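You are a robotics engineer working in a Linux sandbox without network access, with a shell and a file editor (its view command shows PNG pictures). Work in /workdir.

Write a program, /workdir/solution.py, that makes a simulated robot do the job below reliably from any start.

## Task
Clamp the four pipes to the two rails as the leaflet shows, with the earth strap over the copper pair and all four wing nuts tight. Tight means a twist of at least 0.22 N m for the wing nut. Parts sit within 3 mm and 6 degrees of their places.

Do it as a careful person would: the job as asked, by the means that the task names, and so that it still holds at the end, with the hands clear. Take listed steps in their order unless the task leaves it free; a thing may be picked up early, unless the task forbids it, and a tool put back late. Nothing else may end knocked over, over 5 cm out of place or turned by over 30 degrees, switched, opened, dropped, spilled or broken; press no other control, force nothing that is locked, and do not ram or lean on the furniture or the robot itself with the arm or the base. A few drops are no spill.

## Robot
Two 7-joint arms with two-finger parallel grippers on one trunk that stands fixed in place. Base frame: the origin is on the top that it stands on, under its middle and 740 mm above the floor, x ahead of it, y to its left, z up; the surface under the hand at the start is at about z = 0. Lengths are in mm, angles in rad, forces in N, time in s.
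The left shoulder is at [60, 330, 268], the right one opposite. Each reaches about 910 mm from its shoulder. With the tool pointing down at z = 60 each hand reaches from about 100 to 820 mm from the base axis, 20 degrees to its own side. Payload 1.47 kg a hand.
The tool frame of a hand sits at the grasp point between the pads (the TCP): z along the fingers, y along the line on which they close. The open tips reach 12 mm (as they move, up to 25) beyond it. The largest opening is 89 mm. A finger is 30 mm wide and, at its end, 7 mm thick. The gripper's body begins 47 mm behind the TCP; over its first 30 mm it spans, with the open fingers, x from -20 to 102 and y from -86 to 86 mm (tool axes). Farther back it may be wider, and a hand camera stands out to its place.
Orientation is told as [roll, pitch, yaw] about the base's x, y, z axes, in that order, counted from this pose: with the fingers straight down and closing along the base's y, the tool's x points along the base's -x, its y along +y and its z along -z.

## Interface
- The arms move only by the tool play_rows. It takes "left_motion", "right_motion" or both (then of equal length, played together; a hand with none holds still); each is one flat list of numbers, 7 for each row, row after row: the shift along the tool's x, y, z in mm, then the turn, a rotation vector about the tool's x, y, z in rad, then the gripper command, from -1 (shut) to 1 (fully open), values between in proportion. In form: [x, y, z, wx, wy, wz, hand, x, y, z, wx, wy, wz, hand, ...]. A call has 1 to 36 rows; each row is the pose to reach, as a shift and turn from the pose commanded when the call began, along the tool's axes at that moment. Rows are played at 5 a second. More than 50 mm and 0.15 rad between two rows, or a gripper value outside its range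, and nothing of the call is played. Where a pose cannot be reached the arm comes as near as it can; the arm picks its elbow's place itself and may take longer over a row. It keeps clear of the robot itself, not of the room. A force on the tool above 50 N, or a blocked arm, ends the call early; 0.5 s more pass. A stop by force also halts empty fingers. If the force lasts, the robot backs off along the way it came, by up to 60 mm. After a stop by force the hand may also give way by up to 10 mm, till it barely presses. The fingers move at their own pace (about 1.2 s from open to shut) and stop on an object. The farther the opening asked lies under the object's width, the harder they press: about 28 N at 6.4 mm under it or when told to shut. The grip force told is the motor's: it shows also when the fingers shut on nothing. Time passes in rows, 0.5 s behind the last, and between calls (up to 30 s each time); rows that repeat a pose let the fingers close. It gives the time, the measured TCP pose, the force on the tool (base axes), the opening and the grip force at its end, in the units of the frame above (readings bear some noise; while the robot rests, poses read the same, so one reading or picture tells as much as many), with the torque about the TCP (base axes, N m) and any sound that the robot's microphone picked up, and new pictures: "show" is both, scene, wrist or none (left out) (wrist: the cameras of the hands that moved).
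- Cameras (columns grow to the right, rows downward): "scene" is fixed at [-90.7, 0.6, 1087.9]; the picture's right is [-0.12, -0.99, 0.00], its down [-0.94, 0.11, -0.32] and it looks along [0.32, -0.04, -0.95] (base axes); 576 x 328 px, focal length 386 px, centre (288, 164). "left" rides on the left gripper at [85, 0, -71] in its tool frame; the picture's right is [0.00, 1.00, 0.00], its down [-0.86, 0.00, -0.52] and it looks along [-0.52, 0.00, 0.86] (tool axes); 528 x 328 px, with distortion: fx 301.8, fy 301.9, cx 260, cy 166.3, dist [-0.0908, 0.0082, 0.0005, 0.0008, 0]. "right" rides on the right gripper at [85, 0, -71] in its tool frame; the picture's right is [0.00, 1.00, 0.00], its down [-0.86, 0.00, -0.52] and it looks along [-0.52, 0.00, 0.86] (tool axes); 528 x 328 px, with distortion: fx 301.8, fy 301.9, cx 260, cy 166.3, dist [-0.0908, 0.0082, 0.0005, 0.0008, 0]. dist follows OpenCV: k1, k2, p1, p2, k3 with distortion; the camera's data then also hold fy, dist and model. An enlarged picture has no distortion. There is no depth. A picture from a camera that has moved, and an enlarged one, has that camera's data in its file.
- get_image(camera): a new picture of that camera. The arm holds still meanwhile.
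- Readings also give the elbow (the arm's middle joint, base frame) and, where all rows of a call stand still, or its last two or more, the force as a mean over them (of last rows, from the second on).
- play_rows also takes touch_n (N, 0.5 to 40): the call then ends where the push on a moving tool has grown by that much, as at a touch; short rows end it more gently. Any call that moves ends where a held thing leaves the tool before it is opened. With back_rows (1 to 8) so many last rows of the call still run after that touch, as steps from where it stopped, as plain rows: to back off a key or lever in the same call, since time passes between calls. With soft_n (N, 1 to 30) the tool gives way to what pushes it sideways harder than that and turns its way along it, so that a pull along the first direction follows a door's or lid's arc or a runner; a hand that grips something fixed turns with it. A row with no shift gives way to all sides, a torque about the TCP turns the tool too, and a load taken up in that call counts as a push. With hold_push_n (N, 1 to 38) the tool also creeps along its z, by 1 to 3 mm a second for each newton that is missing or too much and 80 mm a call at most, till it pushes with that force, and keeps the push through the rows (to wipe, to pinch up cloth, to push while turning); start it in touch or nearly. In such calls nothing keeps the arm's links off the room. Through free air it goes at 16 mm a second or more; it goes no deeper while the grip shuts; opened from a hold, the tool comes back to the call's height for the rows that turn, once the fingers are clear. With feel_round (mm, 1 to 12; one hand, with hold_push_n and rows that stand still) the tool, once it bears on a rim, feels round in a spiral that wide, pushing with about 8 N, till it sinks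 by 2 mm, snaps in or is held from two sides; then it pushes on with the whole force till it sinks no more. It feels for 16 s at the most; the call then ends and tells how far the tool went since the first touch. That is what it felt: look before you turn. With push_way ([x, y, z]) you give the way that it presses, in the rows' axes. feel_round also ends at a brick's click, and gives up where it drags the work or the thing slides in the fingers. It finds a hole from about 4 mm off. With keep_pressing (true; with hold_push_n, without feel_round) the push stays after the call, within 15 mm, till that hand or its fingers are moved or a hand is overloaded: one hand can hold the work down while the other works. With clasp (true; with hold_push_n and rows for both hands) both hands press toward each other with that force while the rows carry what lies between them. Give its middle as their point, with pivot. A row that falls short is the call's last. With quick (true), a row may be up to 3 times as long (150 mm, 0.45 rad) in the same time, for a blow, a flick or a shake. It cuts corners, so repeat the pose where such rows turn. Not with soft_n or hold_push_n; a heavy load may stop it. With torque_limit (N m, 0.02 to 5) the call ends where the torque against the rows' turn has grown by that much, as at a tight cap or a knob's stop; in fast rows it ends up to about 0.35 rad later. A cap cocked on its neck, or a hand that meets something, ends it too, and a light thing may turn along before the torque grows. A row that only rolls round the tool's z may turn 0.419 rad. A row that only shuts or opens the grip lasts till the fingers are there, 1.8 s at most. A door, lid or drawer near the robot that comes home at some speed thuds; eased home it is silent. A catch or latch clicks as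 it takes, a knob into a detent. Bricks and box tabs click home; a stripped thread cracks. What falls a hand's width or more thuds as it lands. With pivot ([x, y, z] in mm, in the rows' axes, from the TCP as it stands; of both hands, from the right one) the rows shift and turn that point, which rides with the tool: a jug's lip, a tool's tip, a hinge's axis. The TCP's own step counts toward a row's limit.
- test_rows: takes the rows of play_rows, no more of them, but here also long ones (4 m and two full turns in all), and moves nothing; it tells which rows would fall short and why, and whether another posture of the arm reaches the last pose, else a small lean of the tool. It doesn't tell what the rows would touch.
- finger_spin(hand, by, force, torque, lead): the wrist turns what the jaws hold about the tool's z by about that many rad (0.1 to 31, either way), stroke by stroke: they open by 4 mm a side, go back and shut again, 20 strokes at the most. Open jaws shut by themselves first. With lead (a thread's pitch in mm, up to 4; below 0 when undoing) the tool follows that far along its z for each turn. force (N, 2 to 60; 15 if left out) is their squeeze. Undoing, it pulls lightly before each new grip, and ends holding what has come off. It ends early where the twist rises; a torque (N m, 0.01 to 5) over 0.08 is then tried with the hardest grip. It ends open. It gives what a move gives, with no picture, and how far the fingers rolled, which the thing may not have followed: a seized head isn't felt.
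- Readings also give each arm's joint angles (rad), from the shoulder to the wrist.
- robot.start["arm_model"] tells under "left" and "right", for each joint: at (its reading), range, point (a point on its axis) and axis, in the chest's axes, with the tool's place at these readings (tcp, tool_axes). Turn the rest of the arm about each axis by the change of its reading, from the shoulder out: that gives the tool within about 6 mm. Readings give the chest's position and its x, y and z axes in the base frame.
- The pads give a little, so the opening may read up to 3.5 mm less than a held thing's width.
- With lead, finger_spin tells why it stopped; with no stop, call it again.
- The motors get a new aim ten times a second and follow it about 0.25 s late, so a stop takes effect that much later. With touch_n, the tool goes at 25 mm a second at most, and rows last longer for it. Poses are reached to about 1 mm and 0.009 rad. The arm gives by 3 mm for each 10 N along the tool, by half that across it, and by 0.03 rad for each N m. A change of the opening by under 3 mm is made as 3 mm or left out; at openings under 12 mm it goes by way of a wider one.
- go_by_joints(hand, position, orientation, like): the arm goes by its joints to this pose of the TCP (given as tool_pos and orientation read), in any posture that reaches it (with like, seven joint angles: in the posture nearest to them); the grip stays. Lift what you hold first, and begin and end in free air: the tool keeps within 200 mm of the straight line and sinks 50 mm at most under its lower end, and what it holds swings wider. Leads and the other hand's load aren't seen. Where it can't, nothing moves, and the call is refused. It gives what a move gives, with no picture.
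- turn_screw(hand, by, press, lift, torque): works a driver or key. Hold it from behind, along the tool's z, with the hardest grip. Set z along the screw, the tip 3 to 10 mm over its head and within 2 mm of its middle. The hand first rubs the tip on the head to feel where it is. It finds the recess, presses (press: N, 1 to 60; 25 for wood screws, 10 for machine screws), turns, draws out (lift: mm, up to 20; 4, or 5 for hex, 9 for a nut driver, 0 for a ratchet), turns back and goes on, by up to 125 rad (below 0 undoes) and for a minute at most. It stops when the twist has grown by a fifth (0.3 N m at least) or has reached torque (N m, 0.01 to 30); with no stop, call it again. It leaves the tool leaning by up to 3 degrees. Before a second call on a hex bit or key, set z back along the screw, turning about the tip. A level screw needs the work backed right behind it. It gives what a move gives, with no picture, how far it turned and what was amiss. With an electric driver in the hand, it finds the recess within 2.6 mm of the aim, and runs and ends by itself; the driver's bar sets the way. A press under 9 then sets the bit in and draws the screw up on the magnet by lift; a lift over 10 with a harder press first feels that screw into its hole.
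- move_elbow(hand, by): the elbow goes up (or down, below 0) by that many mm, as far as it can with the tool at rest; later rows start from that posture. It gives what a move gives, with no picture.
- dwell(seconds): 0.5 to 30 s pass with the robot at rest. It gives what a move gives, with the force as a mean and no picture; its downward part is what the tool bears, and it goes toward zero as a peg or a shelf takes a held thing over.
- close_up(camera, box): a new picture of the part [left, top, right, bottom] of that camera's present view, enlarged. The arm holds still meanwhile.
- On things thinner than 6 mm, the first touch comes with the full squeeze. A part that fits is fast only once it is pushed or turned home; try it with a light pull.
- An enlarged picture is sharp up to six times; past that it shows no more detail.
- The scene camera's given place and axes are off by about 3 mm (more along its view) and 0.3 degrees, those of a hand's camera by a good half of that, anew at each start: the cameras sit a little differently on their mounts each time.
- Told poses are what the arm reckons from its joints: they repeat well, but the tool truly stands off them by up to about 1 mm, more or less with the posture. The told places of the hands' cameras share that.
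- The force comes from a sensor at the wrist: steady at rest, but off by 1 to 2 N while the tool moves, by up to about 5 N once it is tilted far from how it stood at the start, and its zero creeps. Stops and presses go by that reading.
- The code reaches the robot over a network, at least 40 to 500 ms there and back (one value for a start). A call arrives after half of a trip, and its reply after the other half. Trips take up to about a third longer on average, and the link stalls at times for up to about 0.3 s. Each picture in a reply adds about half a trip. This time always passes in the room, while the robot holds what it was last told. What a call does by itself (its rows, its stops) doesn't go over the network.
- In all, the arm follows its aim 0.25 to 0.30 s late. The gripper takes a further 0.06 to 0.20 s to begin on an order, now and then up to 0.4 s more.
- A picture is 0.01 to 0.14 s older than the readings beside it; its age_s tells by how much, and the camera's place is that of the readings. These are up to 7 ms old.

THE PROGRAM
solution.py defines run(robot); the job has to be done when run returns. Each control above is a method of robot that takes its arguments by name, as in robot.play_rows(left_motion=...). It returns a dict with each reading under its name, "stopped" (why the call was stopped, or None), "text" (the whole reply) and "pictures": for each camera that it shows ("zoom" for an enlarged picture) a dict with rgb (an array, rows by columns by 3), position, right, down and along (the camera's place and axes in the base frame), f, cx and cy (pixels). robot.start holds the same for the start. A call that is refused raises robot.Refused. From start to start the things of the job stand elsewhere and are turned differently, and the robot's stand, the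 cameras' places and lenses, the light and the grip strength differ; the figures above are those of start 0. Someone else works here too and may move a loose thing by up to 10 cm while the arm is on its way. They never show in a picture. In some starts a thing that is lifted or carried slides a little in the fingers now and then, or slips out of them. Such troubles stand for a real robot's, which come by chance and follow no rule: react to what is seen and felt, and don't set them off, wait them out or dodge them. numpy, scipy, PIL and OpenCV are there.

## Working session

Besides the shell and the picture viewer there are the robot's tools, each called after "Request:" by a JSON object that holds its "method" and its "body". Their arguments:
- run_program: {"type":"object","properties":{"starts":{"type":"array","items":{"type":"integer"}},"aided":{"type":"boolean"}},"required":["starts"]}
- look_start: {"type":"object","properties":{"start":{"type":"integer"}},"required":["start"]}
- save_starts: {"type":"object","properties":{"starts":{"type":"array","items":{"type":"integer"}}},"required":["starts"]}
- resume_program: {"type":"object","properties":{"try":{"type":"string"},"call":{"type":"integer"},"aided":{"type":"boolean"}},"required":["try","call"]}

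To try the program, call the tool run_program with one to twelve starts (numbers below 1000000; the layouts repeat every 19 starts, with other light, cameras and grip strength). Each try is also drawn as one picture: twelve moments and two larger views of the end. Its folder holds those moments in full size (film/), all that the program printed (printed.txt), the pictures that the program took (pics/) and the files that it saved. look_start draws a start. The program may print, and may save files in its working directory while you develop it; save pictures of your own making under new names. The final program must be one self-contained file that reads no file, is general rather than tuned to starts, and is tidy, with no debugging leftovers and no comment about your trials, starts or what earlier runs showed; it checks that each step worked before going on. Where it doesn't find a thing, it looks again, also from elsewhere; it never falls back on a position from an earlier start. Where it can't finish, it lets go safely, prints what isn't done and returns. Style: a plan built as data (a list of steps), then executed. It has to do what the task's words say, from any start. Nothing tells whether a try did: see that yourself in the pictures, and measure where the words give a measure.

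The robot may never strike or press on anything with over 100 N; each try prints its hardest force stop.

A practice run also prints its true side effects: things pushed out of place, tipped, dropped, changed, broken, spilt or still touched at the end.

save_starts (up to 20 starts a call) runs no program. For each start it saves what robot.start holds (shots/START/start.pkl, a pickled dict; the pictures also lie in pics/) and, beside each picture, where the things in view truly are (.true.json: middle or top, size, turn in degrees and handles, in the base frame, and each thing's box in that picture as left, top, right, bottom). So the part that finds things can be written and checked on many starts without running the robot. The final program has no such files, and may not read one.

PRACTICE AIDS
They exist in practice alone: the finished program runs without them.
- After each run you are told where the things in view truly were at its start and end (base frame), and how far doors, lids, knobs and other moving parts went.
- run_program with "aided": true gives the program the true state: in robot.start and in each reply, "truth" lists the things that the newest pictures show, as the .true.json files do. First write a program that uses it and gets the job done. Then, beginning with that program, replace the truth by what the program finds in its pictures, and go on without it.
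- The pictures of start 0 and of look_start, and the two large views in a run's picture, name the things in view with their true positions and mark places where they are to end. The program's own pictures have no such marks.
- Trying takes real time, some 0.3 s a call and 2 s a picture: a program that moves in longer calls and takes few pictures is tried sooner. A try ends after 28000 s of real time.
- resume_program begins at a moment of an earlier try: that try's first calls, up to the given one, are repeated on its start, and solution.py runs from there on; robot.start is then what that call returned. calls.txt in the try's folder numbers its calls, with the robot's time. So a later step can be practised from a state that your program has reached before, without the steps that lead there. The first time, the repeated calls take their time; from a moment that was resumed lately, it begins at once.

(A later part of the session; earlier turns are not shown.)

```bash
cd /workdir && cat src/g_room.py src/h_grasp.py
```

```text
# ---------------------------------------------------------------------------------------------
# The room, and the ways of an arm through it
# ---------------------------------------------------------------------------------------------

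TALLEST, TABLE_DEPTH, LINK_RADIUS = 280, 735, 52


def lattice(xs, ys, zs, step):
    """Points that fill a box."""
    lines = [np.linspace(low, high, int(np.ceil(abs(high - low) / step)) + 1) for low, high in (xs, ys, zs)]
    return np.stack(np.meshgrid(*lines), -1).reshape(-1, 3)


@lru_cache(32)
def finger_points(opening, shut):
    """Points of the space that the fingers sweep as they shut from one opening to another."""
    tip, face = max(tip_length(opening), tip_length(shut)), opening / 2
    points = np.r_[lattice(span(15.5), (shut / 2, face + 7), (tip, tip), 3.5),
                   lattice(span(15.5), (face, face + 7), (tip - 30, tip - 10), 10),
                   lattice(span(8), (face + 10.5, face + 14), (tip - 10, tip - 10), 4),
                   lattice(span(14), (face + 8, face + 17), (tip - 42, tip - 42), 5)]
    return np.r_[points, points * (1, -1, 1)]


@lru_cache(32)
def body_points(opening):
    """Points on the gripper's links, its body and its camera."""
    return np.r_[lattice(span(6), span(53 + 0.36 * opening), (-47, -47), 7),
                 lattice((-20, 26), span(52), (-47, -47), 12), lattice(span(36), span(52), (-150, -100), 25),
                 lattice((69, 102), span(15), (-98, -67), 16), lattice((-55, -32), span(25), (-118, -82), 25)]


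def self_gaps(chain, joints, opening):
    """How far the hand and the wrist stay from the room that the robot keeps free around its columns."""
    tools, points, _ = chain.forward(joints)
    balls = np.array([(80, 0, -89, 97), *((0, side * opening / 2, tip_length(opening) - 18, 126) for side in (1, -1)),
                      *((0, side * (45 + 0.3 * opening), -60, 91) for side in (1, -1))])
    (x, y, z), (ahead, aside, _) = np.moveaxis(moved(tools, balls[:, :3]), -1, 0), chain.shoulder
    hand = np.linalg.norm([x - ahead, np.abs(y) - abs(aside), np.minimum(0, z - 110)], axis=0) - balls[:, 3]
    own = np.linalg.norm(moved(tools, [(0, 0, -WRIST_LENGTH)])[:, 0, :2] - (ahead, aside), axis=1) - 155
    other = np.linalg.norm(points[:, 5, :2] - (ahead, -aside), axis=1) - 193
    return np.min([hand.min(1), own, other], 0)


def upper_arm_gaps(chain, joints, points):
    """How far points stay from the upper arm, which juts out sideways at the shoulder."""
    _, pivots, axes = chain.forward(joints)
    along, aside, radii = np.array([(0, 0, 0.3, 0.6, 1), (0, 75, 65, 0, 0), (65, 65, 60, 55, 75)])[..., None]
    balls = chain.shoulder + along * (pivots[:, 3:4] - chain.shoulder) + aside * axes[:, 1:2]
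    return (np.linalg.norm(points[:, None] - balls[:, :, None], axis=-1) - radii).min((1, 2))


class Room:
    """What stands on the table: fixtures, loose parts, mounted parts, and clutter of unknown kind."""
    CELL, CORNER, CELLS = TopView.CELL / 2, TopView.CORNER, tuple(2 * n for n in TopView.CELLS)

    def __init__(self, shoulders):
        self.fixtures = [(MAST, shift()), *((COLUMN, shift(x, y)) for x, y, _ in shoulders)]
        self.loose, self.mounted = [], []
        self.clutter = np.full(TopView.CELLS, TALLEST)
        self.key = self.last_space = None

    def things(self, without=None):
        return self.fixtures + [(p.kind.shape, p.place) for p in self.loose + self.mounted if p is not without]

    def space(self, without=None):
        key = [(shape, place.tobytes()) for shape, place in self.things(without)], self.clutter.sum()
        if key != self.key:
            self.key, self.last_space = key, Space(self.heights(without))
        return self.last_space

    def heights(self, without):
        faces, canvas = [], np.zeros(self.CELLS, np.float32)
        for shape, place in self.things(without):
            corners = moved(place, shape.corners)
            cells = np.round((corners[:, :2] - self.CORNER)[:, ::-1] / self.CELL * 8).astype(np.int32)
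            tops = np.maximum.reduceat(corners[:, 2], shape.cuts[:-1])
            faces += [(float(tops[i]), cells[shape.cuts[i]:shape.cuts[i + 1]])
                      for i in np.flatnonzero(shape.normals @ place[2, :3] > 0.01)]
        for top, cells in sorted(faces, key=lambda face: face[0]):
            cv2.fillPoly(canvas, [cells], top, shift=3)
        canvas[int((TABLE_DEPTH - self.CORNER[0]) / self.CELL):] = 1000
        return np.maximum(canvas, np.kron(self.clutter, np.ones((2, 2))).astype(np.float32))


class Space:
    """Tells how far points and arms stay above the things in the room."""

    def __init__(self, heights):
        self.layers = {0: heights}

    def ground(self, points, margin=0):
        """The greatest height within the margin around each point."""
        cells = int(round(margin / Room.CELL))
        if cells not in self.layers:
            disc = cv2.getStructuringElement(cv2.MORPH_ELLIPSE, (2 * cells + 1,) * 2)
            self.layers[cells] = cv2.dilate(self.layers[0], disc)
        index = np.clip(np.round((points[..., :2] - Room.CORNER) / Room.CELL).astype(int), 0, np.array(Room.CELLS) - 1)
        return self.layers[cells][index[..., 0], index[..., 1]]

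    def headroom(self, tools, points, margin):
        points = moved(np.asarray(tools), points)
        return (points[..., 2] - self.ground(points, margin)).min(-1)

    def fits_hand(self, tools, opening, margin, headroom, load=None):
        fits = self.headroom(tools, finger_points(opening, opening), margin) > headroom
        if load is not None:
            fits &= self.headroom(tools, moved(load.place, load.kind.shape.points[::3]), margin) > headroom
        return fits & (self.headroom(tools, body_points(opening), max(margin, 6)) > max(headroom, 3))

    def fits_links(self, chain, joints):
        """Whether the flange, the two ends of the wrist and the forearm stay clear."""
        tools, points, axes = chain.forward(joints)
        elbow, wrist, across = points[:, 3:4], points[:, 5:6], 20 * axes[:, 5:6]
        centres = np.concatenate([moved(tools, [(0, 0, -190), (0, 0, -WRIST_LENGTH)]), wrist - across, wrist + across,
                                  (elbow + 2 * wrist) / 3], 1)
        return (centres[..., 2] - self.ground(centres, LINK_RADIUS) > (45, 60, 100, 100, 70)).all(1)

    def reach(self, arm, tools, opening, margin, headroom, like=None):
        """Postures for these tool poses, and which of them the arm can take without touching anything."""
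        tools = np.asarray(tools).reshape(-1, 4, 4)
        joints, able = np.zeros((len(tools), 7)), self.fits_hand(tools, opening, margin, headroom)
        if able.any():
            joints[able], reached = arm.chain.postures(tools[able], None if like is None else like[able])
            able[able] = (reached & self.fits_links(arm.chain, joints[able])
                          & (self_gaps(arm.chain, joints[able], opening) > -3))
        return joints, able

    def in_sight(self, eyes, target):
        rays = np.asarray(eyes) - target
        points = target + unit(rays)[:, None] * np.linspace(40, np.linalg.norm(rays, axis=1), 40).T[..., None]
        return (points[..., 2] > self.ground(points, 8)).all(1)


def home(joints):
    """A posture with the hand high up; if the wrist is turned over, one from which it can be turned back."""
    side = turned_over(joints)
    middle = (-0.3, 0, 2.3, 2.85 * side, 0.45) if side else (0.05, 0, 1.7, 0, 1.39)
    return np.array([np.clip(joints[0], -2, 2), *middle, joints[6]])


def routes(arm, goal, posture):
    """Lists of postures that lead to the goal: ever higher ones, at last by way of the arm's home circle."""
    both = arm.joints, posture
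    flips = [home(joints) for joints in both if turned_over(joints) and turned_over(arm.joints) != turned_over(posture)]
    for level in (0, 80, 120, 170, 230, 300, 360):
        ends = [raised(tool, max(0, level - tool[2, 3])) for tool in (arm.aim, goal)]
        (rise, fall), reached = arm.chain.solve(ends, both)
        rises = [rise] * int(reached[0] and ends[0][2, 3] > arm.aim[2, 3] + 15)
        falls = [fall] * int(reached[1] and ends[1][2, 3] > goal[2, 3] + 15)
        yield [*rises, *flips, *falls, posture]
        if level > 150 or flips:
            yield [*rises, *map(home, both), *falls, posture]


def legs(chain, start, end):
    """The move split until each leg keeps near to its straight line, and postures all along it."""
    between_ends = np.linspace(start, end, int(np.abs(end - start).max() / 0.03) + 3)
    points = chain.forward(between_ends)[0][:, :3, 3]
    sink = min(points[0, 2], points[-1, 2]) - points[:, 2].min()
    if sink > 35 or np.linalg.norm(points - np.linspace(points[0], points[-1], len(points)), axis=1).max() > 160:
        middle = (start + end) / 2
        return legs(chain, start, middle)[0] + legs(chain, middle, end)[0], between_ends
    return [end], between_ends


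def follow(arm, stops, goal):
    """Go from posture to posture; tells whether the robot found its way.

    It finds odd postures only from near by, so the way to them, and any way it has refused, is cut into short legs.
    """
    for count, stop in enumerate(stops, 1):
        origin, start, end = arm.aim, arm.joints, goal if count == len(stops) else arm.chain.forward(stop[None])[0][0]
        short = np.linspace(start, stop, int(np.linalg.norm(stop - start) / 0.7) + 2)[1:]
        if (len(short) == 1 or max(abs(start[4]), abs(stop[4])) < 1) and arm.jump(end, stop):
            continue
        if arm.aim is not origin or len(short) == 1:
            return False
        refusals = 0
        for tool, joints in zip([*arm.chain.forward(short)[0][:-1], end], short):
            origin = arm.aim
            refusals = 0 if arm.jump(tool, joints) else refusals + 1 + (arm.aim is not origin or tool is end)
            if refusals > 1:
                return False
    return True


def travel(arm, space, goal, posture):
    """Take the arm through free air to the goal, by a roomy way if there is one; tells whether it got there."""
    def clearance(joints):
        tools, opening = arm.chain.forward(joints)[0], round(arm.opening)
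        from_ends = np.minimum(*(np.linalg.norm(tools[:, :3, 3] - end[:3, 3], axis=1) for end in (arm.aim, goal)))
        grades = sum(space.fits_hand(tools, opening, *room, arm.load).astype(int) for room in ((4, 5), (8, 12), (16, 28)))
        grades = np.where((from_ends < 50) & (grades > 0), 3, grades) * space.fits_links(arm.chain, joints)
        if arm.load:
            points = moved(tools @ arm.load.place, arm.load.kind.shape.points[::5])
            grades *= np.minimum(upper_arm_gaps(arm.chain, joints, points),
                                 upper_arm_gaps(arm.other.chain, arm.other.joints[None], points)) > 12
        return np.where(from_ends < 12, 3, grades).min()

    def ways():
        narrow = []
        for route in routes(arm, goal, posture):
            pieces = [legs(arm.chain, a, b) for a, b in zip([arm.joints, *route], route)]
            grade = clearance(np.concatenate([piece[1] for piece in pieces]))
            stops = np.array([stop for piece in pieces for stop in piece[0]])
            if grade == 3:
                yield stops
            elif grade:
                narrow.append((grade, stops))
        yield from (stops for _, stops in sorted(narrow, key=lambda way: -way[0]))

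    for _ in range(4):
        origin = arm.aim
        for stops in ways():
            if follow(arm, stops, goal):
                return True
            if arm.aim is not origin:
                break
        if arm.aim is origin and not slip_out(arm, space):
            break
    return False


def slip_out(arm, space):
    """Feel the way up and outward from a cramped pose; tells whether the hand moved."""
    opening, origin, joints = round(arm.opening), arm.aim, arm.joints[None]
    if (space.fits_hand(origin, opening, 16, 28, arm.load) and space.fits_links(arm.chain, joints)[0]
            and self_gaps(arm.chain, joints, opening)[0] > 40):
        return False
    offsets = [(x, y, z) for x, y, z in product((0, 60, -60), (0, 60, -60), (30, 80))]
    paths = np.array([[shift(*np.multiply(offset, i / 8)) @ origin for i in range(1, 9)] for offset in offsets])
    ends, reached = arm.chain.solve(paths[:, -1], joints.repeat(len(paths), 0))
    rooms = sum(weight * space.fits_hand(paths, opening, *room, arm.load).sum(1)
                for weight, room in ((5, (0, 0)), (2, (4, 5)), (1, (16, 28))))
    rooms = rooms + np.minimum(60, self_gaps(arm.chain, ends, opening)) / 5 - 10 * ~reached
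    for path in paths[np.argsort(-rooms, kind='stable')[:6]]:
        if arm.can(list(path)):
            arm.play(list(path), touch_n=4)
            break
    return distance(arm.aim, origin) > 10
# ---------------------------------------------------------------------------------------------
# Choosing grasps and places to put things down
# ---------------------------------------------------------------------------------------------


@dataclass(eq=False)
class Grip:
    """A way to pinch a part, in the part's axes.

    The finger tips go as far as bite below its top; at least overlap of the pads must bear on it.
    A touchy grip suffers more when the hand leans.
    """
    across: tuple
    width: float
    bite: float
    overlap: float
    spare: float = 16
    slides: tuple = (0,)
    centre: tuple = None
    cost: float = 0.0
    touchy: float = 1.0

    @property
    def opening(self):
        return min(FULL_OPENING, self.width + self.spare)


def block_grips(kind, bite):
    length, width, height = kind.shape.high - kind.shape.low
    grips = [Grip((0, 1, 0), width, bite, 7, slides=(0, 16, -16)), Grip((0, 0, 1), height, 14, 7)]
    return grips + [Grip((1, 0, 0), length, bite, 7, cost=2.5)] * int(length < 80)


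def pipe_grips(radius):
    return [Grip((0, 1, 0), 2 * radius, radius + 6, 5, spare=9, slides=(0, 20, -20))]


WING_FLATS = Grip((0, 1, 0), 4, 9.5, 7, spare=20)
WING_TIPS = Grip((1, 0, 0), 39, 17, 2.5, spare=9, slides=(0, 7, -7), centre=(0, 0, 19.5), touchy=2.7)
FINGER_BACK, FINGER_EDGES = (Grip((0, 1, 0), width, 17, 0, spare=0) for width in (0, 15))
GRIPS = {
    SMALL_SADDLE: block_grips(SMALL_SADDLE, 14), LARGE_SADDLE: block_grips(LARGE_SADDLE, 16),
    SMALL_TOP: block_grips(SMALL_TOP, 9.5), LARGE_TOP: block_grips(LARGE_TOP, 10),
    HOT_PIPE: pipe_grips(11), COLD_PIPE: pipe_grips(11), WASTE_PIPE: pipe_grips(16),
    STRAP: [Grip((0, 1, 0), 22, 13, 7, slides=(0, 10, -10)), Grip((0, 0, 1), 10, 13, 7, centre=(0, 0, 15))],
    NUT: [WING_FLATS, WING_TIPS, Grip((0, 0, 1), 21, 17, 2, spare=10, slides=(0, 5, -5), cost=10),
          *(Grip((side * 0.66, 0, -0.75), 31.7, 17, 2, 9, (0, 7, -7), (-side * 3.3, 0, 11.2), 6) for side in (1, -1))]}
PITCHES, ROLLS = (0, 10, -10, 20, -20, 30, -30, 45, -45), (0, 10, -10, 20, -20)
PUSHERS = [*product([FINGER_BACK], (90, -90), (0, -15)), *product([FINGER_EDGES], (0, 180), (0, 15, 30))]
PUSH_GAP, PUSH_LOSS = 5, 15
LOOK_RAY = np.array([-np.sin(np.radians(25)), 0, np.cos(np.radians(25))])


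@dataclass(eq=False)
class Grasp:
    """The tool's pose at a part, and either the part's pose in the shut fingers or the way it is pushed."""
    grip: Grip
    tool: np.ndarray
    held: np.ndarray
    cost: float
    push: tuple = (0, 0, 0)
    arm: Arm = None
    posture: np.ndarray = None
    direct: bool = False

    @property
    def before(self):
        return self.tool @ shift(z=-self.grip.bite - 18)

    @property
    def path(self):
        poses = self.arm.aim, self.before, self.tool, shift(*self.push) @ self.tool
        return [step for start, goal in zip(poses, poses[1:]) for step in self.arm.line(goal, start=start)]


@dataclass(eq=False)
class Load:
    """What a hand holds, with its pose in the tool."""
    kind: Kind
    place: np.ndarray
    grip: Grip


def plain_hold(kind):
    """A part as it lies in the fingers when it was taken upright, from straight above."""
    grip = GRIPS[kind][0]
    return Load(kind, inverse(downward((0, 0, kind.shape.high[2] - grip.bite + tip_length(grip.width)), 0)), grip)


def look_pose(tool, shape, place):
    """A tool pose, turned like the given one, from which the camera has the whole part in view."""
    seen = CAMERA[:3, 3] + max(190, 2.7 * shape.radius) * LOOK_RAY
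    return pose(moved(place, shape.middle) - tool[:3, :3] @ seen, tool[:3, :3])


def overlaps(tools, part, grip):
    """How far the pads reach over the part, on the side where it is least."""
    points = part.kind.shape.points
    centre = part.kind.shape.middle if grip.centre is None else grip.centre
    depths = []
    for side in (1, -1):
        touched = points[side * (points - centre) @ grip.across > grip.width / 2 - 1.2]
        local = moved(np.linalg.inv(tools) @ part.place, touched)
        depths.append(np.where(np.abs(local[..., 0]) < 14.5, tip_length(grip.width) - local[..., 2], -9).max(1))
    return np.minimum(*depths)


def grasps(space, part):
    """The grasps at which the hand has room, whichever arm takes them."""
    top, found = moved(part.place, part.kind.shape.corners)[:, 2].max(), []
    for grip in GRIPS[part.kind]:
        across = part.place[:3, :3] @ grip.across
        if abs(across[2]) > 0.45:
            continue
        x, y, _ = moved(part.place, part.kind.shape.middle if grip.centre is None else grip.centre)
        pivot = shift(x, y, top - grip.bite / 2) @ turn('z', np.degrees(np.arctan2(across[1], across[0])) + 90)
        choices = list(product((0, 180), grip.slides, PITCHES, ROLLS))
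        deep = shift(z=grip.bite / 2 - tip_length(grip.width))
        square, tools = (np.array([
            pivot @ turn('z', flip) @ shift(slide) @ turn('x', roll * leaning) @ downward((0, 0, 0), 0, pitch) @ deep
            for flip, slide, pitch, roll in choices]) for leaning in (0, 1))
        costs = grip.cost + np.abs(choices) @ (0, 1 / 14, grip.touchy / 12, grip.touchy / 2.5)
        best = np.full(len(choices), np.inf)
        lifts = np.zeros(len(choices))
        for margin, tightness in ((4, 0), (2, 1), (0, 7)):
            lift = np.maximum(0, 0.8 - space.headroom(tools, finger_points(grip.opening, grip.width), margin))
            lifted = np.array([raised(tool, height) for tool, height in zip(tools, lift)])
            overlap = overlaps(lifted, part, grip)
            cost = np.where(overlap >= grip.overlap, costs + tightness + 3 * grip.overlap / overlap.clip(1), np.inf)
            lifts, best = np.where(cost < best, lift, lifts), np.minimum(cost, best)
        found += [Grasp(grip, raised(tools[i], lifts[i]), inverse(raised(square[i], lifts[i])) @ part.place, best[i])
                  for i in np.flatnonzero(np.isfinite(best))]
    return found


def awkwardness(space, arms, outlines):
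    """A cost for how hard a part is to take from each of these places, given as the corners of the part."""
    middles = outlines.mean(1)
    cramped = sum(cost * (space.ground(outlines, margin).max(1) > height)
                  for margin, height, cost in ((8, 0, 4), (18, 0, 3), (30, 20, 3), (60, 40, 3)))
    radii = np.min([[arm.radius(middle) for middle in middles] for arm in arms], 0)
    return (cramped + np.interp(radii, (100, 150, 200, 260, 560, 700), (16, 7, 3, 0, 0, 6))
            + np.interp(middles[:, 0], (0, 120), (8, 0)))


def push_cost(part):
    """The least that it costs to push a part and then to take it."""
    return 8 if part.place[2, 2] > 0.9 else 13 if part.kind is NUT else 21


def pushes(space, arms, part):
    """Strokes of the fingers that slide a part along the table to where it is easier to take."""
    corners = moved(part.place, part.kind.shape.points[::2])
    bottom, top = corners[:, 2].min(), corners[:, 2].max()
    lengths, found = np.arange(0, 191, 10), []
    for bearing in heading(part.place) + np.arange(0, 360, 15):
        frame = shift(*part.middle[:2]) @ turn('z', bearing)
        slides = lengths[:, None] * frame[:3, 0]
        sunk = (space.ground(corners + slides[:, None]) > corners[:, 2] + 1).mean(1)
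        free = np.cumprod(sunk < sunk[0] + 0.02) > 0
        awkward = awkwardness(space, arms, corners + np.maximum(0, lengths - PUSH_LOSS)[:, None, None] * frame[:3, 0])
        costs = push_cost(part) + awkward + 10 * (awkward > awkward[0] - 3) + lengths / 150
        costs = np.where(lengths < 50, np.inf, costs)[free]
        rear = moved(inverse(frame), corners)[:, 0].min()
        for (grip, flip, ahead), aside in product(PUSHERS, range(-45, 46, 15)) if free.sum() > 5 else ():
            axes, tips = turn('y', ahead) @ turn('x', aside) @ downward((0, 0, 0), flip), finger_points(*[grip.width] * 2)
            x, y, z = moved(axes, tips).T
            front, side = x[z < z.min() + top - bottom + 3].max(), y[z < z.min() + 7].mean()
            tool = frame @ shift(rear - PUSH_GAP - front, -side, bottom + 1.5 - z.min()) @ axes
            path = np.array([shift(*slide) @ tool for slide in slides[free]])
            lifts = np.maximum.accumulate(np.maximum(0, 1.5 - space.headroom(path, tips, 2)))
            able = (lifts < 0.3 * (top - bottom)) & (space.headroom(path, body_points(grip.width), 6) > 3)
            totals = np.where(np.cumprod(able), costs + lifts / 2 + (ahead / 17) ** 2 + abs(aside) / 10, np.inf)
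            i = totals.argmin()
            if np.isfinite(totals[i]):
                found.append(Grasp(grip, raised(tool, lifts[i]), None, totals[i], slides[i] + PUSH_GAP * frame[:3, 0]))
    return found


def strain(arm, joints, opening):
    """A cost for postures that are far folded or stretched, near the end of the wrist's roll, or near a column."""
    wrists = moved(arm.chain.forward(joints)[0], [(0, 0, -WRIST_LENGTH)])[:, 0]
    radii = np.linalg.norm(wrists[:, :2] - arm.chain.shoulder[:2], axis=1)
    return (np.interp(radii, (190, 260, 560, 700), (1.5, 0, 0, 2)) + np.interp(abs(joints[:, 6]), (1.6, 3), (0, 1))
            + np.interp(self_gaps(arm.chain, joints, opening), (-3, 6, 40), (3, 1, 0)) + 2 * abs(turned_over(joints)))


def within_reach(arm, space, part, options):
    """Those of the grasps that this arm can look at and come to, with the arm's strain in their cost."""
    kept = []
    for grip in {option.grip for option in options}:
        some = [option for option in options if option.grip is grip]
        tools = np.array([option.tool for option in some])
        looks = np.array([look_pose(tool, part.kind.shape, part.place) for tool in tools])
        joints, able = space.reach(arm, tools, grip.opening, 0, 0.5)
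        for back in (12, 30, 55):
            able &= space.fits_hand(tools @ shift(z=-back), grip.opening, 0, 0.5)
        able[able] = space.reach(arm, looks[able], grip.opening, 6, 8, joints[able])[1]
        if some[0].held is None:
            ends = np.array([shift(*option.push) @ option.tool for option in some])
            able[able] = space.reach(arm, ends[able], grip.opening, 0, 0.5, joints[able])[1]
        costs = strain(arm, joints, grip.opening)
        kept += [replace(some[i], arm=arm, posture=joints[i], cost=some[i].cost + costs[i]) for i in np.flatnonzero(able)]
    return kept


def righting(kind, place):
    """Turns in which a part may be put down, each with a cost for how far from upright that leaves it.

    A nut may be let go tipped: it falls onto its base by itself.
    """
    as_it_is = pose(axes=place[:3, :3])
    if kind is NUT:
        return [*((turn('x', side * tip), max(0, tip - 30) / 5) for tip in (0, 24, 28, 32, 36, 40) for side in (1, -1)),
                (as_it_is, 8)]
    on_end = [(turn('y', side * 90), 8) for side in (1, -1) if abs(place[2, 0]) < 0.7 and kind.rests is BLOCK_RESTS]
    return [(np.eye(4), 0), *on_end, (as_it_is, 16)]


def set_down_pose(load, rest):
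    """The tool's pose when the load touches z = 0 in this turn, with its middle over the origin."""
    place = rest @ shift(*-load.kind.shape.middle)
    return raised(place, -moved(place, load.kind.shape.corners)[:, 2].min()) @ inverse(load.place)


def fits_on_table(tool, grip):
    return (lean(tool) < 73 and moved(tool, body_points(grip.opening))[:, 2].min() > 3
            and moved(tool, finger_points(grip.opening, grip.width))[:, 2].min() > -0.5)


def ways_down(load, place):
    """Tool poses that put a load, which was taken in this pose, on the table at the origin; with their costs."""
    ways = [(cost, set_down_pose(load, rest)) for rest, cost in righting(load.kind, place)]
    return [(cost + max(0, lean(tool) - 45) / 30, tool) for cost, tool in ways if fits_on_table(tool, load.grip)]


def set_down_poses(arm, space, tool, user):
    """That tool pose at free spots which the user arm reaches well, the best first."""
    load = arm.load
    spots = lattice((160, 560), span(720, arm.chain.shoulder[1]), (0, 0), 40)
    spots = spots[(space.ground(spots, load.kind.shape.radius + 36) == 0) & (np.abs(spots[:, 1]) < 1000)]
    costs = np.array([np.interp(user.radius(spot), (150, 300, 520, 700), (9, 0, 0, 4))
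                      + np.interp(arm.radius(spot), (150, 300, 520, 700), (5, 0, 0, 2))
                      + np.interp(spot[0], (160, 320), (3, 0))
                      + np.linalg.norm(spot - arm.aim[:3, 3]) / 400 for spot in spots])
    best = np.argsort(costs)[:30]
    tools = np.array([shift(*spots[i]) @ turn('z', yaw) @ tool for i in best for yaw in range(0, 360, 30)])
    joints, able = space.reach(arm, [raised(tool, 6) for tool in tools], load.grip.opening, 12, 3)
    costs = np.repeat(costs[best], 12) + strain(arm, joints, load.grip.opening) + np.abs(joints - arm.joints).sum(1) / 7
    return [tools[i] for i in np.argsort(costs) if able[i]]
```

```bash
cd /workdir && sed -n 1,330p src/i_job.py
```

```text
# ---------------------------------------------------------------------------------------------
# Looking, fetching and putting down
# ---------------------------------------------------------------------------------------------

RELAY_COST, RELEASE, SECTOR, SPIN_OPENING = 4, 7, 210, 50
SLIDES = [*product((-4, 0, 4), (0, 4, 8), (-16, -8, 0, 8, 16)), *product(range(-24, 25, 4), (0,), (0,))]


class Workplace:
    """Both arms and what they know of the room."""

    def __init__(self, robot, kinds):
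        self.arms = [Arm(robot, side) for side in ('left', 'right')]
        self.arms[1].other, self.arms[0].other = self.arms
        self.room = Room([arm.chain.shoulder for arm in self.arms])
        self.kinds, self.plates, self.mishaps, self.losses, self.phantoms = kinds, {}, [], [], []
        self.refused, self.detours = [], Counter()

    def wanted(self, kind):
        return self.kinds.count(kind) - sum(part.kind is kind for part in self.room.mounted)

    def user_of(self, step):
        """The arm that is best placed for the step's seat."""
        def drawbacks(arm):
            unable = step.kind is not None and not self.seat_poses(arm, step, plain_hold(step.kind))
            return unable, abs(arm.radius(moved(self.plates[arm], step.seat[:3, 3])) - 450)
        return min(self.plates, key=drawbacks)

    def send(self, arm, goal, final=None):
        (posture,), (able,) = arm.chain.postures(goal, None if final is None else arm.chain.postures(final)[0])
        return able and travel(arm, self.room.space(), goal, posture)

    def park(self, arm):
        if distance(arm.aim, arm.parking) > 20:
            self.send(arm, arm.parking)

    def move(self, arm, goal, final=None):
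        """Take an arm through free air to a pose from which it can go on to the final one; tells whether it did."""
        self.park(arm.other)
        return self.send(arm, goal, final)

    def view(self, arm, target, reach, bearing=None, pitch=25):
        """Bring the camera to where it sees the target, as near to that bearing and pitch as it can get."""
        space, choices = self.room.space(), np.array(list(product(range(0, 360, 20), (30, 15, 0, -15))))
        tools = np.array([viewpoint(target, turned, reach, tipped, above=8) for turned, tipped in choices])
        joints, able = space.reach(arm, tools, round(arm.opening), 16, 30)
        able &= space.in_sight((tools @ CAMERA)[:, :3, 3], target)
        costs = np.abs(choices[:, 1] - pitch) / 15 + strain(arm, joints, arm.opening) + (
            0.5 * np.abs(joints - arm.joints).sum(1) if bearing is None
            else np.abs((choices[:, 0] - bearing + 180) % 360 - 180) / 15)
        return any(self.move(arm, tools[i]) for i in [i for i in np.argsort(costs) if able[i]][:6])

    def sweep(self, depth):
        """Pictures of the whole table, taken along a line at this depth."""
        pictures = []
        for arm in self.arms[::-1]:
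            shoulder = arm.chain.shoulder[1]
            for y in shoulder + np.sign(shoulder) * np.arange(-230, 571, 200):
                outward = 90 * np.sign(y - shoulder)
                if any(self.move(arm, viewpoint((depth, y, 0), b, 450, 21, 10)) for b in (outward, -outward)):
                    pictures += [arm.photo(box) for box in ((0, 0, 330, 215), (198, 0, 528, 215))]
        return pictures

    def survey(self):
        """Find the plate, the rack, the leaflet and the loose parts."""
        for arm in self.arms:
            if arm.aim[2, 3] < 350:
                arm.go(raised(arm.aim, 350 - arm.aim[2, 3]))
        pictures = []
        for depth in (320, 400, 260):
            pictures += self.sweep(depth)
            table = TopView(pictures)
            (plate, _), (rack, _), (leaflet, _) = found = [
                find_fixture(pictures, shape, table.match(pattern, yaws)) for shape, pattern, yaws in (
                    (PLATE, PLATE_PATTERN, range(-90, 90, 5)), (RACK, RACK_PATTERN, range(-90, 90, 5)),
                    (LEAFLET_FRONT, LEAFLET_PATTERN, range(-45, 45, 3)))]
            if all(borne > least for (_, borne), least in zip(found, (0.55, 0.25, 0.35))):
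                break
        else:
            raise Trouble("the plate, the rack and the leaflet didn't all show")
        self.room.fixtures += [(RACK, rack), (LEAFLET, leaflet), (PLATE, plate)]
        for picture in pictures:
            self.take_in(picture, set(self.kinds))
        self.room.clutter = TopView(pictures, self.room.things()).clutter(TALLEST)
        for arm in self.arms[::-1]:
            self.calibrate(arm)

    def calibrate(self, arm):
        """Measure the plate, and how the arm's camera sits, from four sides."""
        plate, pictures = self.room.fixtures[-1][1], []
        middle = moved(plate, (0, 0, 30))
        if arm.radius(middle) > 760:
            return
        outward = np.degrees(np.arctan2(*(middle - arm.chain.shoulder)[1::-1]))
        for bearing, pitch, reach in ((-120, 10, 330), (-40, 25, 300), (40, 0, 330), (130, 15, 300)):
            if self.view(arm, middle, reach, outward + bearing, pitch):
                pictures.append(arm.photo((40, 0, 488, 278)))
        if len(pictures) < 3:
            return
        mount, plate, borne = calibrate(pictures, PLATE, plate)
        if borne > 0.6:
            plate = max((plate, plate @ turn('z', 180)),
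                        key=lambda place: support([match_edges(picture, STUDS, place, 1) for picture in pictures]))
            arm.mount, self.plates[arm], self.room.fixtures[-1] = mount, plate, (PLATE, plate)

    def take_in(self, picture, kinds, every_rest=False):
        """Bring the list of loose parts up to date with a picture."""
        room = self.room
        settled = picture.shown(room.fixtures + [(part.kind.shape, part.place) for part in room.mounted])
        for seen in sorted(spot_parts(picture, kinds, settled, every_rest), key=lambda part: -part.quality):
            rivals = [part for part in room.loose if np.linalg.norm(part.middle - seen.middle) < 18]
            if self.is_likely(seen) and seen.quality > max([DOUBTFUL] + [part.quality for part in rivals]):
                room.loose = [part for part in room.loose if part not in rivals] + [seen]

    def is_likely(self, seen):
        """Whether a sighting is neither of the robot, nor of the leaflet, nor of what was mistaken before."""
        on_robot = any(np.linalg.norm(seen.middle[:2] - foot[:2, 3]) < 62 for _, foot in self.room.fixtures[:3])
        x, y, _ = moved(inverse(self.room.fixtures[-2][1]), seen.middle)
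        mistaken = seen.quality < 0.85 and any(
            part.kind is seen.kind and np.linalg.norm(part.middle - seen.middle) < 12 for part in self.phantoms)
        return not (on_robot or mistaken or (x > 0 and abs(y) < 215))

    def scan(self, kind, spot, bearing):
        """Look at a spot of the table; tells whether a part of this kind has turned up there."""
        def sure():
            return sum(part.kind is kind and part.quality > SURE for part in self.room.loose)
        spot = np.array([*spot[:2], min(40, self.room.space().ground(spot))])
        for arm in sorted(self.arms, key=lambda arm: abs(arm.radius(spot) - 350)):
            if self.view(arm, spot, 330, bearing):
                picture, before = arm.photo((40, 0, 488, 278)), sure()
                self.room.loose = [part for part in self.room.loose if not vanished(picture, part)]
                before = min(before, sure())
                self.take_in(picture, {other for other in self.kinds if self.wanted(other)})
                if sure() <= before:
                    self.take_in(picture, {kind}, every_rest=True)
                return sure() > before
        return False

    def search(self, kind, near):
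        """Look for a part of this kind: around where it may be, where one was lost before, and all over the table."""
        if any(self.scan(kind, near, bearing) for bearing in (None, 0, 120, 240)):
            return
        if sum(part.kind is kind and part.quality > SURE for part in self.room.loose) >= self.wanted(kind):
            return
        lost_at = [spot for other, spot in self.losses[::-1] if other is kind and spot is not near]
        spots = lattice((90, 550), span(600, self.room.fixtures[-1][1][1, 3]), (0, 0), 240)
        spots = sorted(spots, key=lambda spot: min(np.linalg.norm((spot - other)[:2]) for other in (near, *lost_at)))
        views = [*product(lost_at[:2], (60, 180, 300)), *product(spots, [None])]
        if not any(self.scan(kind, *view) for view in views):
            self.phantoms.clear()

    def inspect(self, arm, part):
        """Measure a loose part from close by."""
        kind, shape = part.kind, part.kind.shape
        picture = arm.photo_of(moved(part.place, shape.corners), 18)
        others = picture.shown(self.room.things(without=part))

        def refit(place, slack):
            place, borne = fit([picture], shape, place, slack, 4, others=others)
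            return Sighting(kind, place, borne * likeness(picture, shape, place, others))
        seen = refit(part.place, (4, 4, 0.3, 0.5, 0.5, 4))
        if seen.quality < 0.8 or kind is NUT:
            spot = moved(part.place, shape.middle if kind.anchor is None else kind.anchor)
            floor = max(0, moved(part.place, shape.corners)[:, 2].min())
            rival = sight(picture, kind, (*spot[:2], floor * (floor > 2)), 14, range(len(kind.rests)), others)
            seen = max(seen, refit(rival.place, (2, 2, 0.5, 3, 3, 2)), key=lambda option: option.quality)
        if seen.quality < SURE - 0.1 * (part.quality > SURE):
            self.room.loose.remove(part)
            self.phantoms.append(part)
            raise Missing(f"the {kind.name} isn't where it was seen", kind, part.middle)
        part.place, part.quality = seen.place, max(seen.quality, SURE + 0.01)

    def is_refused(self, arm, tool):
        return any(by is arm and distance(tool, other) < 12 and angle_between(tool, other) < 7
                   for by, other in self.refused)

    def seat_poses(self, arm, step, load, headroom=0.5):
        """Tool poses at which the arm can mount what it holds, with their costs, the best first."""
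        if arm not in self.plates:
            return []
        space, seat, grip = self.room.space(), self.plates[arm] @ step.seat, load.grip
        tools = np.array([seat @ turn('z', yaw) @ inverse(load.place) for yaw in step.yaws])
        joints, able = space.reach(arm, tools, grip.width + RELEASE, 0, headroom)
        able &= (lean(tools) < step.lean) & space.reach(arm, raised(tools, 75), grip.width, 6, 3, joints)[1]
        costs = strain(arm, joints, grip.opening) + lean(tools) / 15
        if step.kind is NUT:
            for angle in range(30, SECTOR + 1, 30):
                turned = joints + np.eye(7)[6] * arm.chain.clockwise * np.radians(angle)
                able &= np.abs(turned[:, 6]) < arm.chain.limits[6, 1] - 0.05
                able &= space.fits_hand(tools @ turn('z', angle), SPIN_OPENING, 2, 0.5)
                costs = np.maximum(costs, strain(arm, turned, SPIN_OPENING))
        return sorted(((costs[i], tools[i]) for i in np.flatnonzero(able) if not self.is_refused(arm, tools[i])),
                      key=lambda option: option[0])

    def best_grasp(self, step, part):
        """The cheapest way on with this part: straight to the step's seat, by way of a free spot, or a push."""
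        space = self.room.space(without=part)
        setback = 4 * sum(np.linalg.norm(spot - part.middle) < 25 for spot in self.mishaps)
        best = None
        for option in self.ranked(space, part, grasps(space, part)):
            if best and option.cost + setback >= best.cost:
                break
            load = Load(part.kind, option.held, option.grip)
            ways = [(RELAY_COST + 2 * self.detours['relay'] + cost, False)
                    for cost, _ in ways_down(load, option.tool @ option.held)[:1]]
            if step.accepts(load):
                ways += [(cost / 2, True) for cost, _ in self.seat_poses(option.arm, step, load)[:1]]
            for cost, direct in ways:
                if not best or option.cost + setback + cost < best.cost:
                    best = replace(option, cost=option.cost + setback + cost, direct=direct)
        limit = best.cost - 2 * self.detours['push'] if best else np.inf
        options = self.ranked(space, part, pushes(space, self.arms, part)) if push_cost(part) < limit else []
        return options[0] if options and options[0].cost < limit else best

    def ranked(self, space, part, options):
        """The options that an arm can take, the cheapest first."""
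        options = [option for arm in self.arms if arm.radius(part.middle) < 850
                   for option in within_reach(arm, space, part, options) if not self.is_refused(arm, option.tool)]
        for option in options:
            option.cost += 1.5 * (not self.is_looking(option, part))
        return sorted(options, key=lambda option: option.cost)

    @staticmethod
    def is_looking(grasp, part):
        look = look_pose(grasp.tool, part.kind.shape, part.place)
        return (distance(grasp.arm.aim, look) < 30 and angle_between(grasp.arm.aim, look) < 25
                and turned_over(grasp.arm.joints) == turned_over(grasp.posture))

    def choose(self, step):
        """The part of the step's kind that is easiest to take."""
        for searched in (False, True):
            parts = sorted((part for part in self.room.loose if part.kind is step.kind), key=lambda part: -part.quality)
            plans = [(self.best_grasp(step, part), part, rank >= self.wanted(step.kind))
                     for rank, part in enumerate(parts) if rank < self.wanted(step.kind) or part.quality > SURE]
            plans = [(grasp.cost + 30 * (part.quality < SURE) + 40 * spare * (1 - part.quality), part)
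                     for grasp, part, spare in plans if grasp]
            if plans:
                return min(plans, key=lambda plan: plan[0])[1]
            if not searched:
                self.refused.clear()
                self.search(step.kind, self.room.fixtures[-1][1][:3, 3])
        raise Trouble(f'no {step.kind.name} is to be had')

    def approach(self, step, part):
        """Bring a hand to where it sees the part and can go on to grasp it."""
        measured = False
        for _ in range(40):
            grasp = self.best_grasp(step, part)
            if grasp is None:
                break
            arm = grasp.arm
            self.park(arm.other)
            if abs(arm.grip - grasp.grip.opening) > 1:
                arm.set_grip(grasp.grip.opening)
            if measured and self.is_looking(grasp, part):
                if arm.can(grasp.path):
                    return grasp
            elif arm.could(grasp.tool) and self.move(arm, look_pose(grasp.tool, part.kind.shape, part.place), grasp.tool):
                self.inspect(arm, part)
                measured = True
                continue
            self.refused.append((arm, grasp.tool))
        raise Trouble(f'no hand gets at the {part.kind.name}')

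    def take(self, step, part):
        """Pick the part up, or push it to where that can be done; gives the grasp."""
        grasp = self.approach(step, part)
        try:
            if grasp.arm.go(grasp.before):
                raise Trouble(f"the hand doesn't get down to the {part.kind.name}")
            (self.push if grasp.held is None else self.pick)(part, grasp)
        except Trouble:
            self.refused.append((grasp.arm, grasp.tool))
            self.mishaps.append(part.middle)
            raise
        return grasp

    def push(self, part, grasp):
        arm, tool, way = grasp.arm, grasp.tool, unit(grasp.push)
        stop = arm.go(tool, 5, touch_n=3) or arm.go(shift(*grasp.push) @ tool, 5, touch_n=12)
        self.detours['push'] += 1
        slid = max(0, (arm.tool - tool)[:3, 3] @ way)
        behind = shift(*-min(slid, 4) * way) @ raised(arm.aim, 2)
        arm.play([behind, behind @ shift(z=-20), behind @ shift(z=-45)])
        arm.set_grip(SPIN_OPENING)
        self.room.loose.remove(part)
        self.search(part.kind, part.middle + 0.7 * slid * way)
        if stop and slid < 30:
            raise Trouble(f"the {part.kind.name} can't be pushed that way")

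    def pick(self, part, grasp):
        arm, grip, tool = grasp.arm, grasp.grip, grasp.tool
        above = tool @ shift(z=-grip.bite - 30)
        on_floor = overlaps(tool[None], part, grip)[0] < 7 and part.kind is NUT
        arm.go(raised(tool, -4 * on_floor), 5, touch_n=2 if on_floor else 4)
        if arm.tool[2, 3] > tool[2, 3] + 3:
            arm.go(above)
            raise Trouble(f'the fingers met something on the way to the {part.kind.name}')
        if on_floor:
            arm.go(raised(arm.aim, 1.2))
        arm.set_grip(0)
        if not -3.6 < arm.opening - grip.width < 2.5 or arm.opening < 2:
            width = arm.opening
            arm.set_grip(grip.opening)
            arm.go(above)
            raise Trouble(f'the fingers shut on {width:.0f} mm instead of {grip.width:.0f} mm')
        self.room.loose.remove(part)
        arm.load = Load(part.kind, shift(*-between(tool, arm.tool)[:3] * (1, 0, 1)) @ grasp.held, grip)
        arm.go(above, 15)
        self.lift_clear(arm)
        self.measure_load(arm)

    def lift_clear(self, arm):
        """Raise the hand until it and its load are free of the things below."""
        tools = np.array([raised(arm.aim, height) for height in range(0, 100, 10)])
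        first = np.argmax(self.room.space().fits_hand(tools, round(arm.opening), 6, 10, arm.load))
        if first:
            arm.go(tools[first], 15)

    @staticmethod
    def measure_load(arm):
        """See how the load lies in the fingers, in which it may have slid or turned."""
        load, shape = arm.load, arm.load.kind.shape
        if load.kind in PIPES:
            return 1
        picture = arm.photo_of(moved(arm.tool @ load.place, shape.corners), 8)

        def refit(slide):
            place, borne = fit([picture], shape, picture.tool @ slide @ load.place, (2, 0.3, 1, 0.3, 2, 0.3), 2.5,
                               picture.tool[:3, :3])
```

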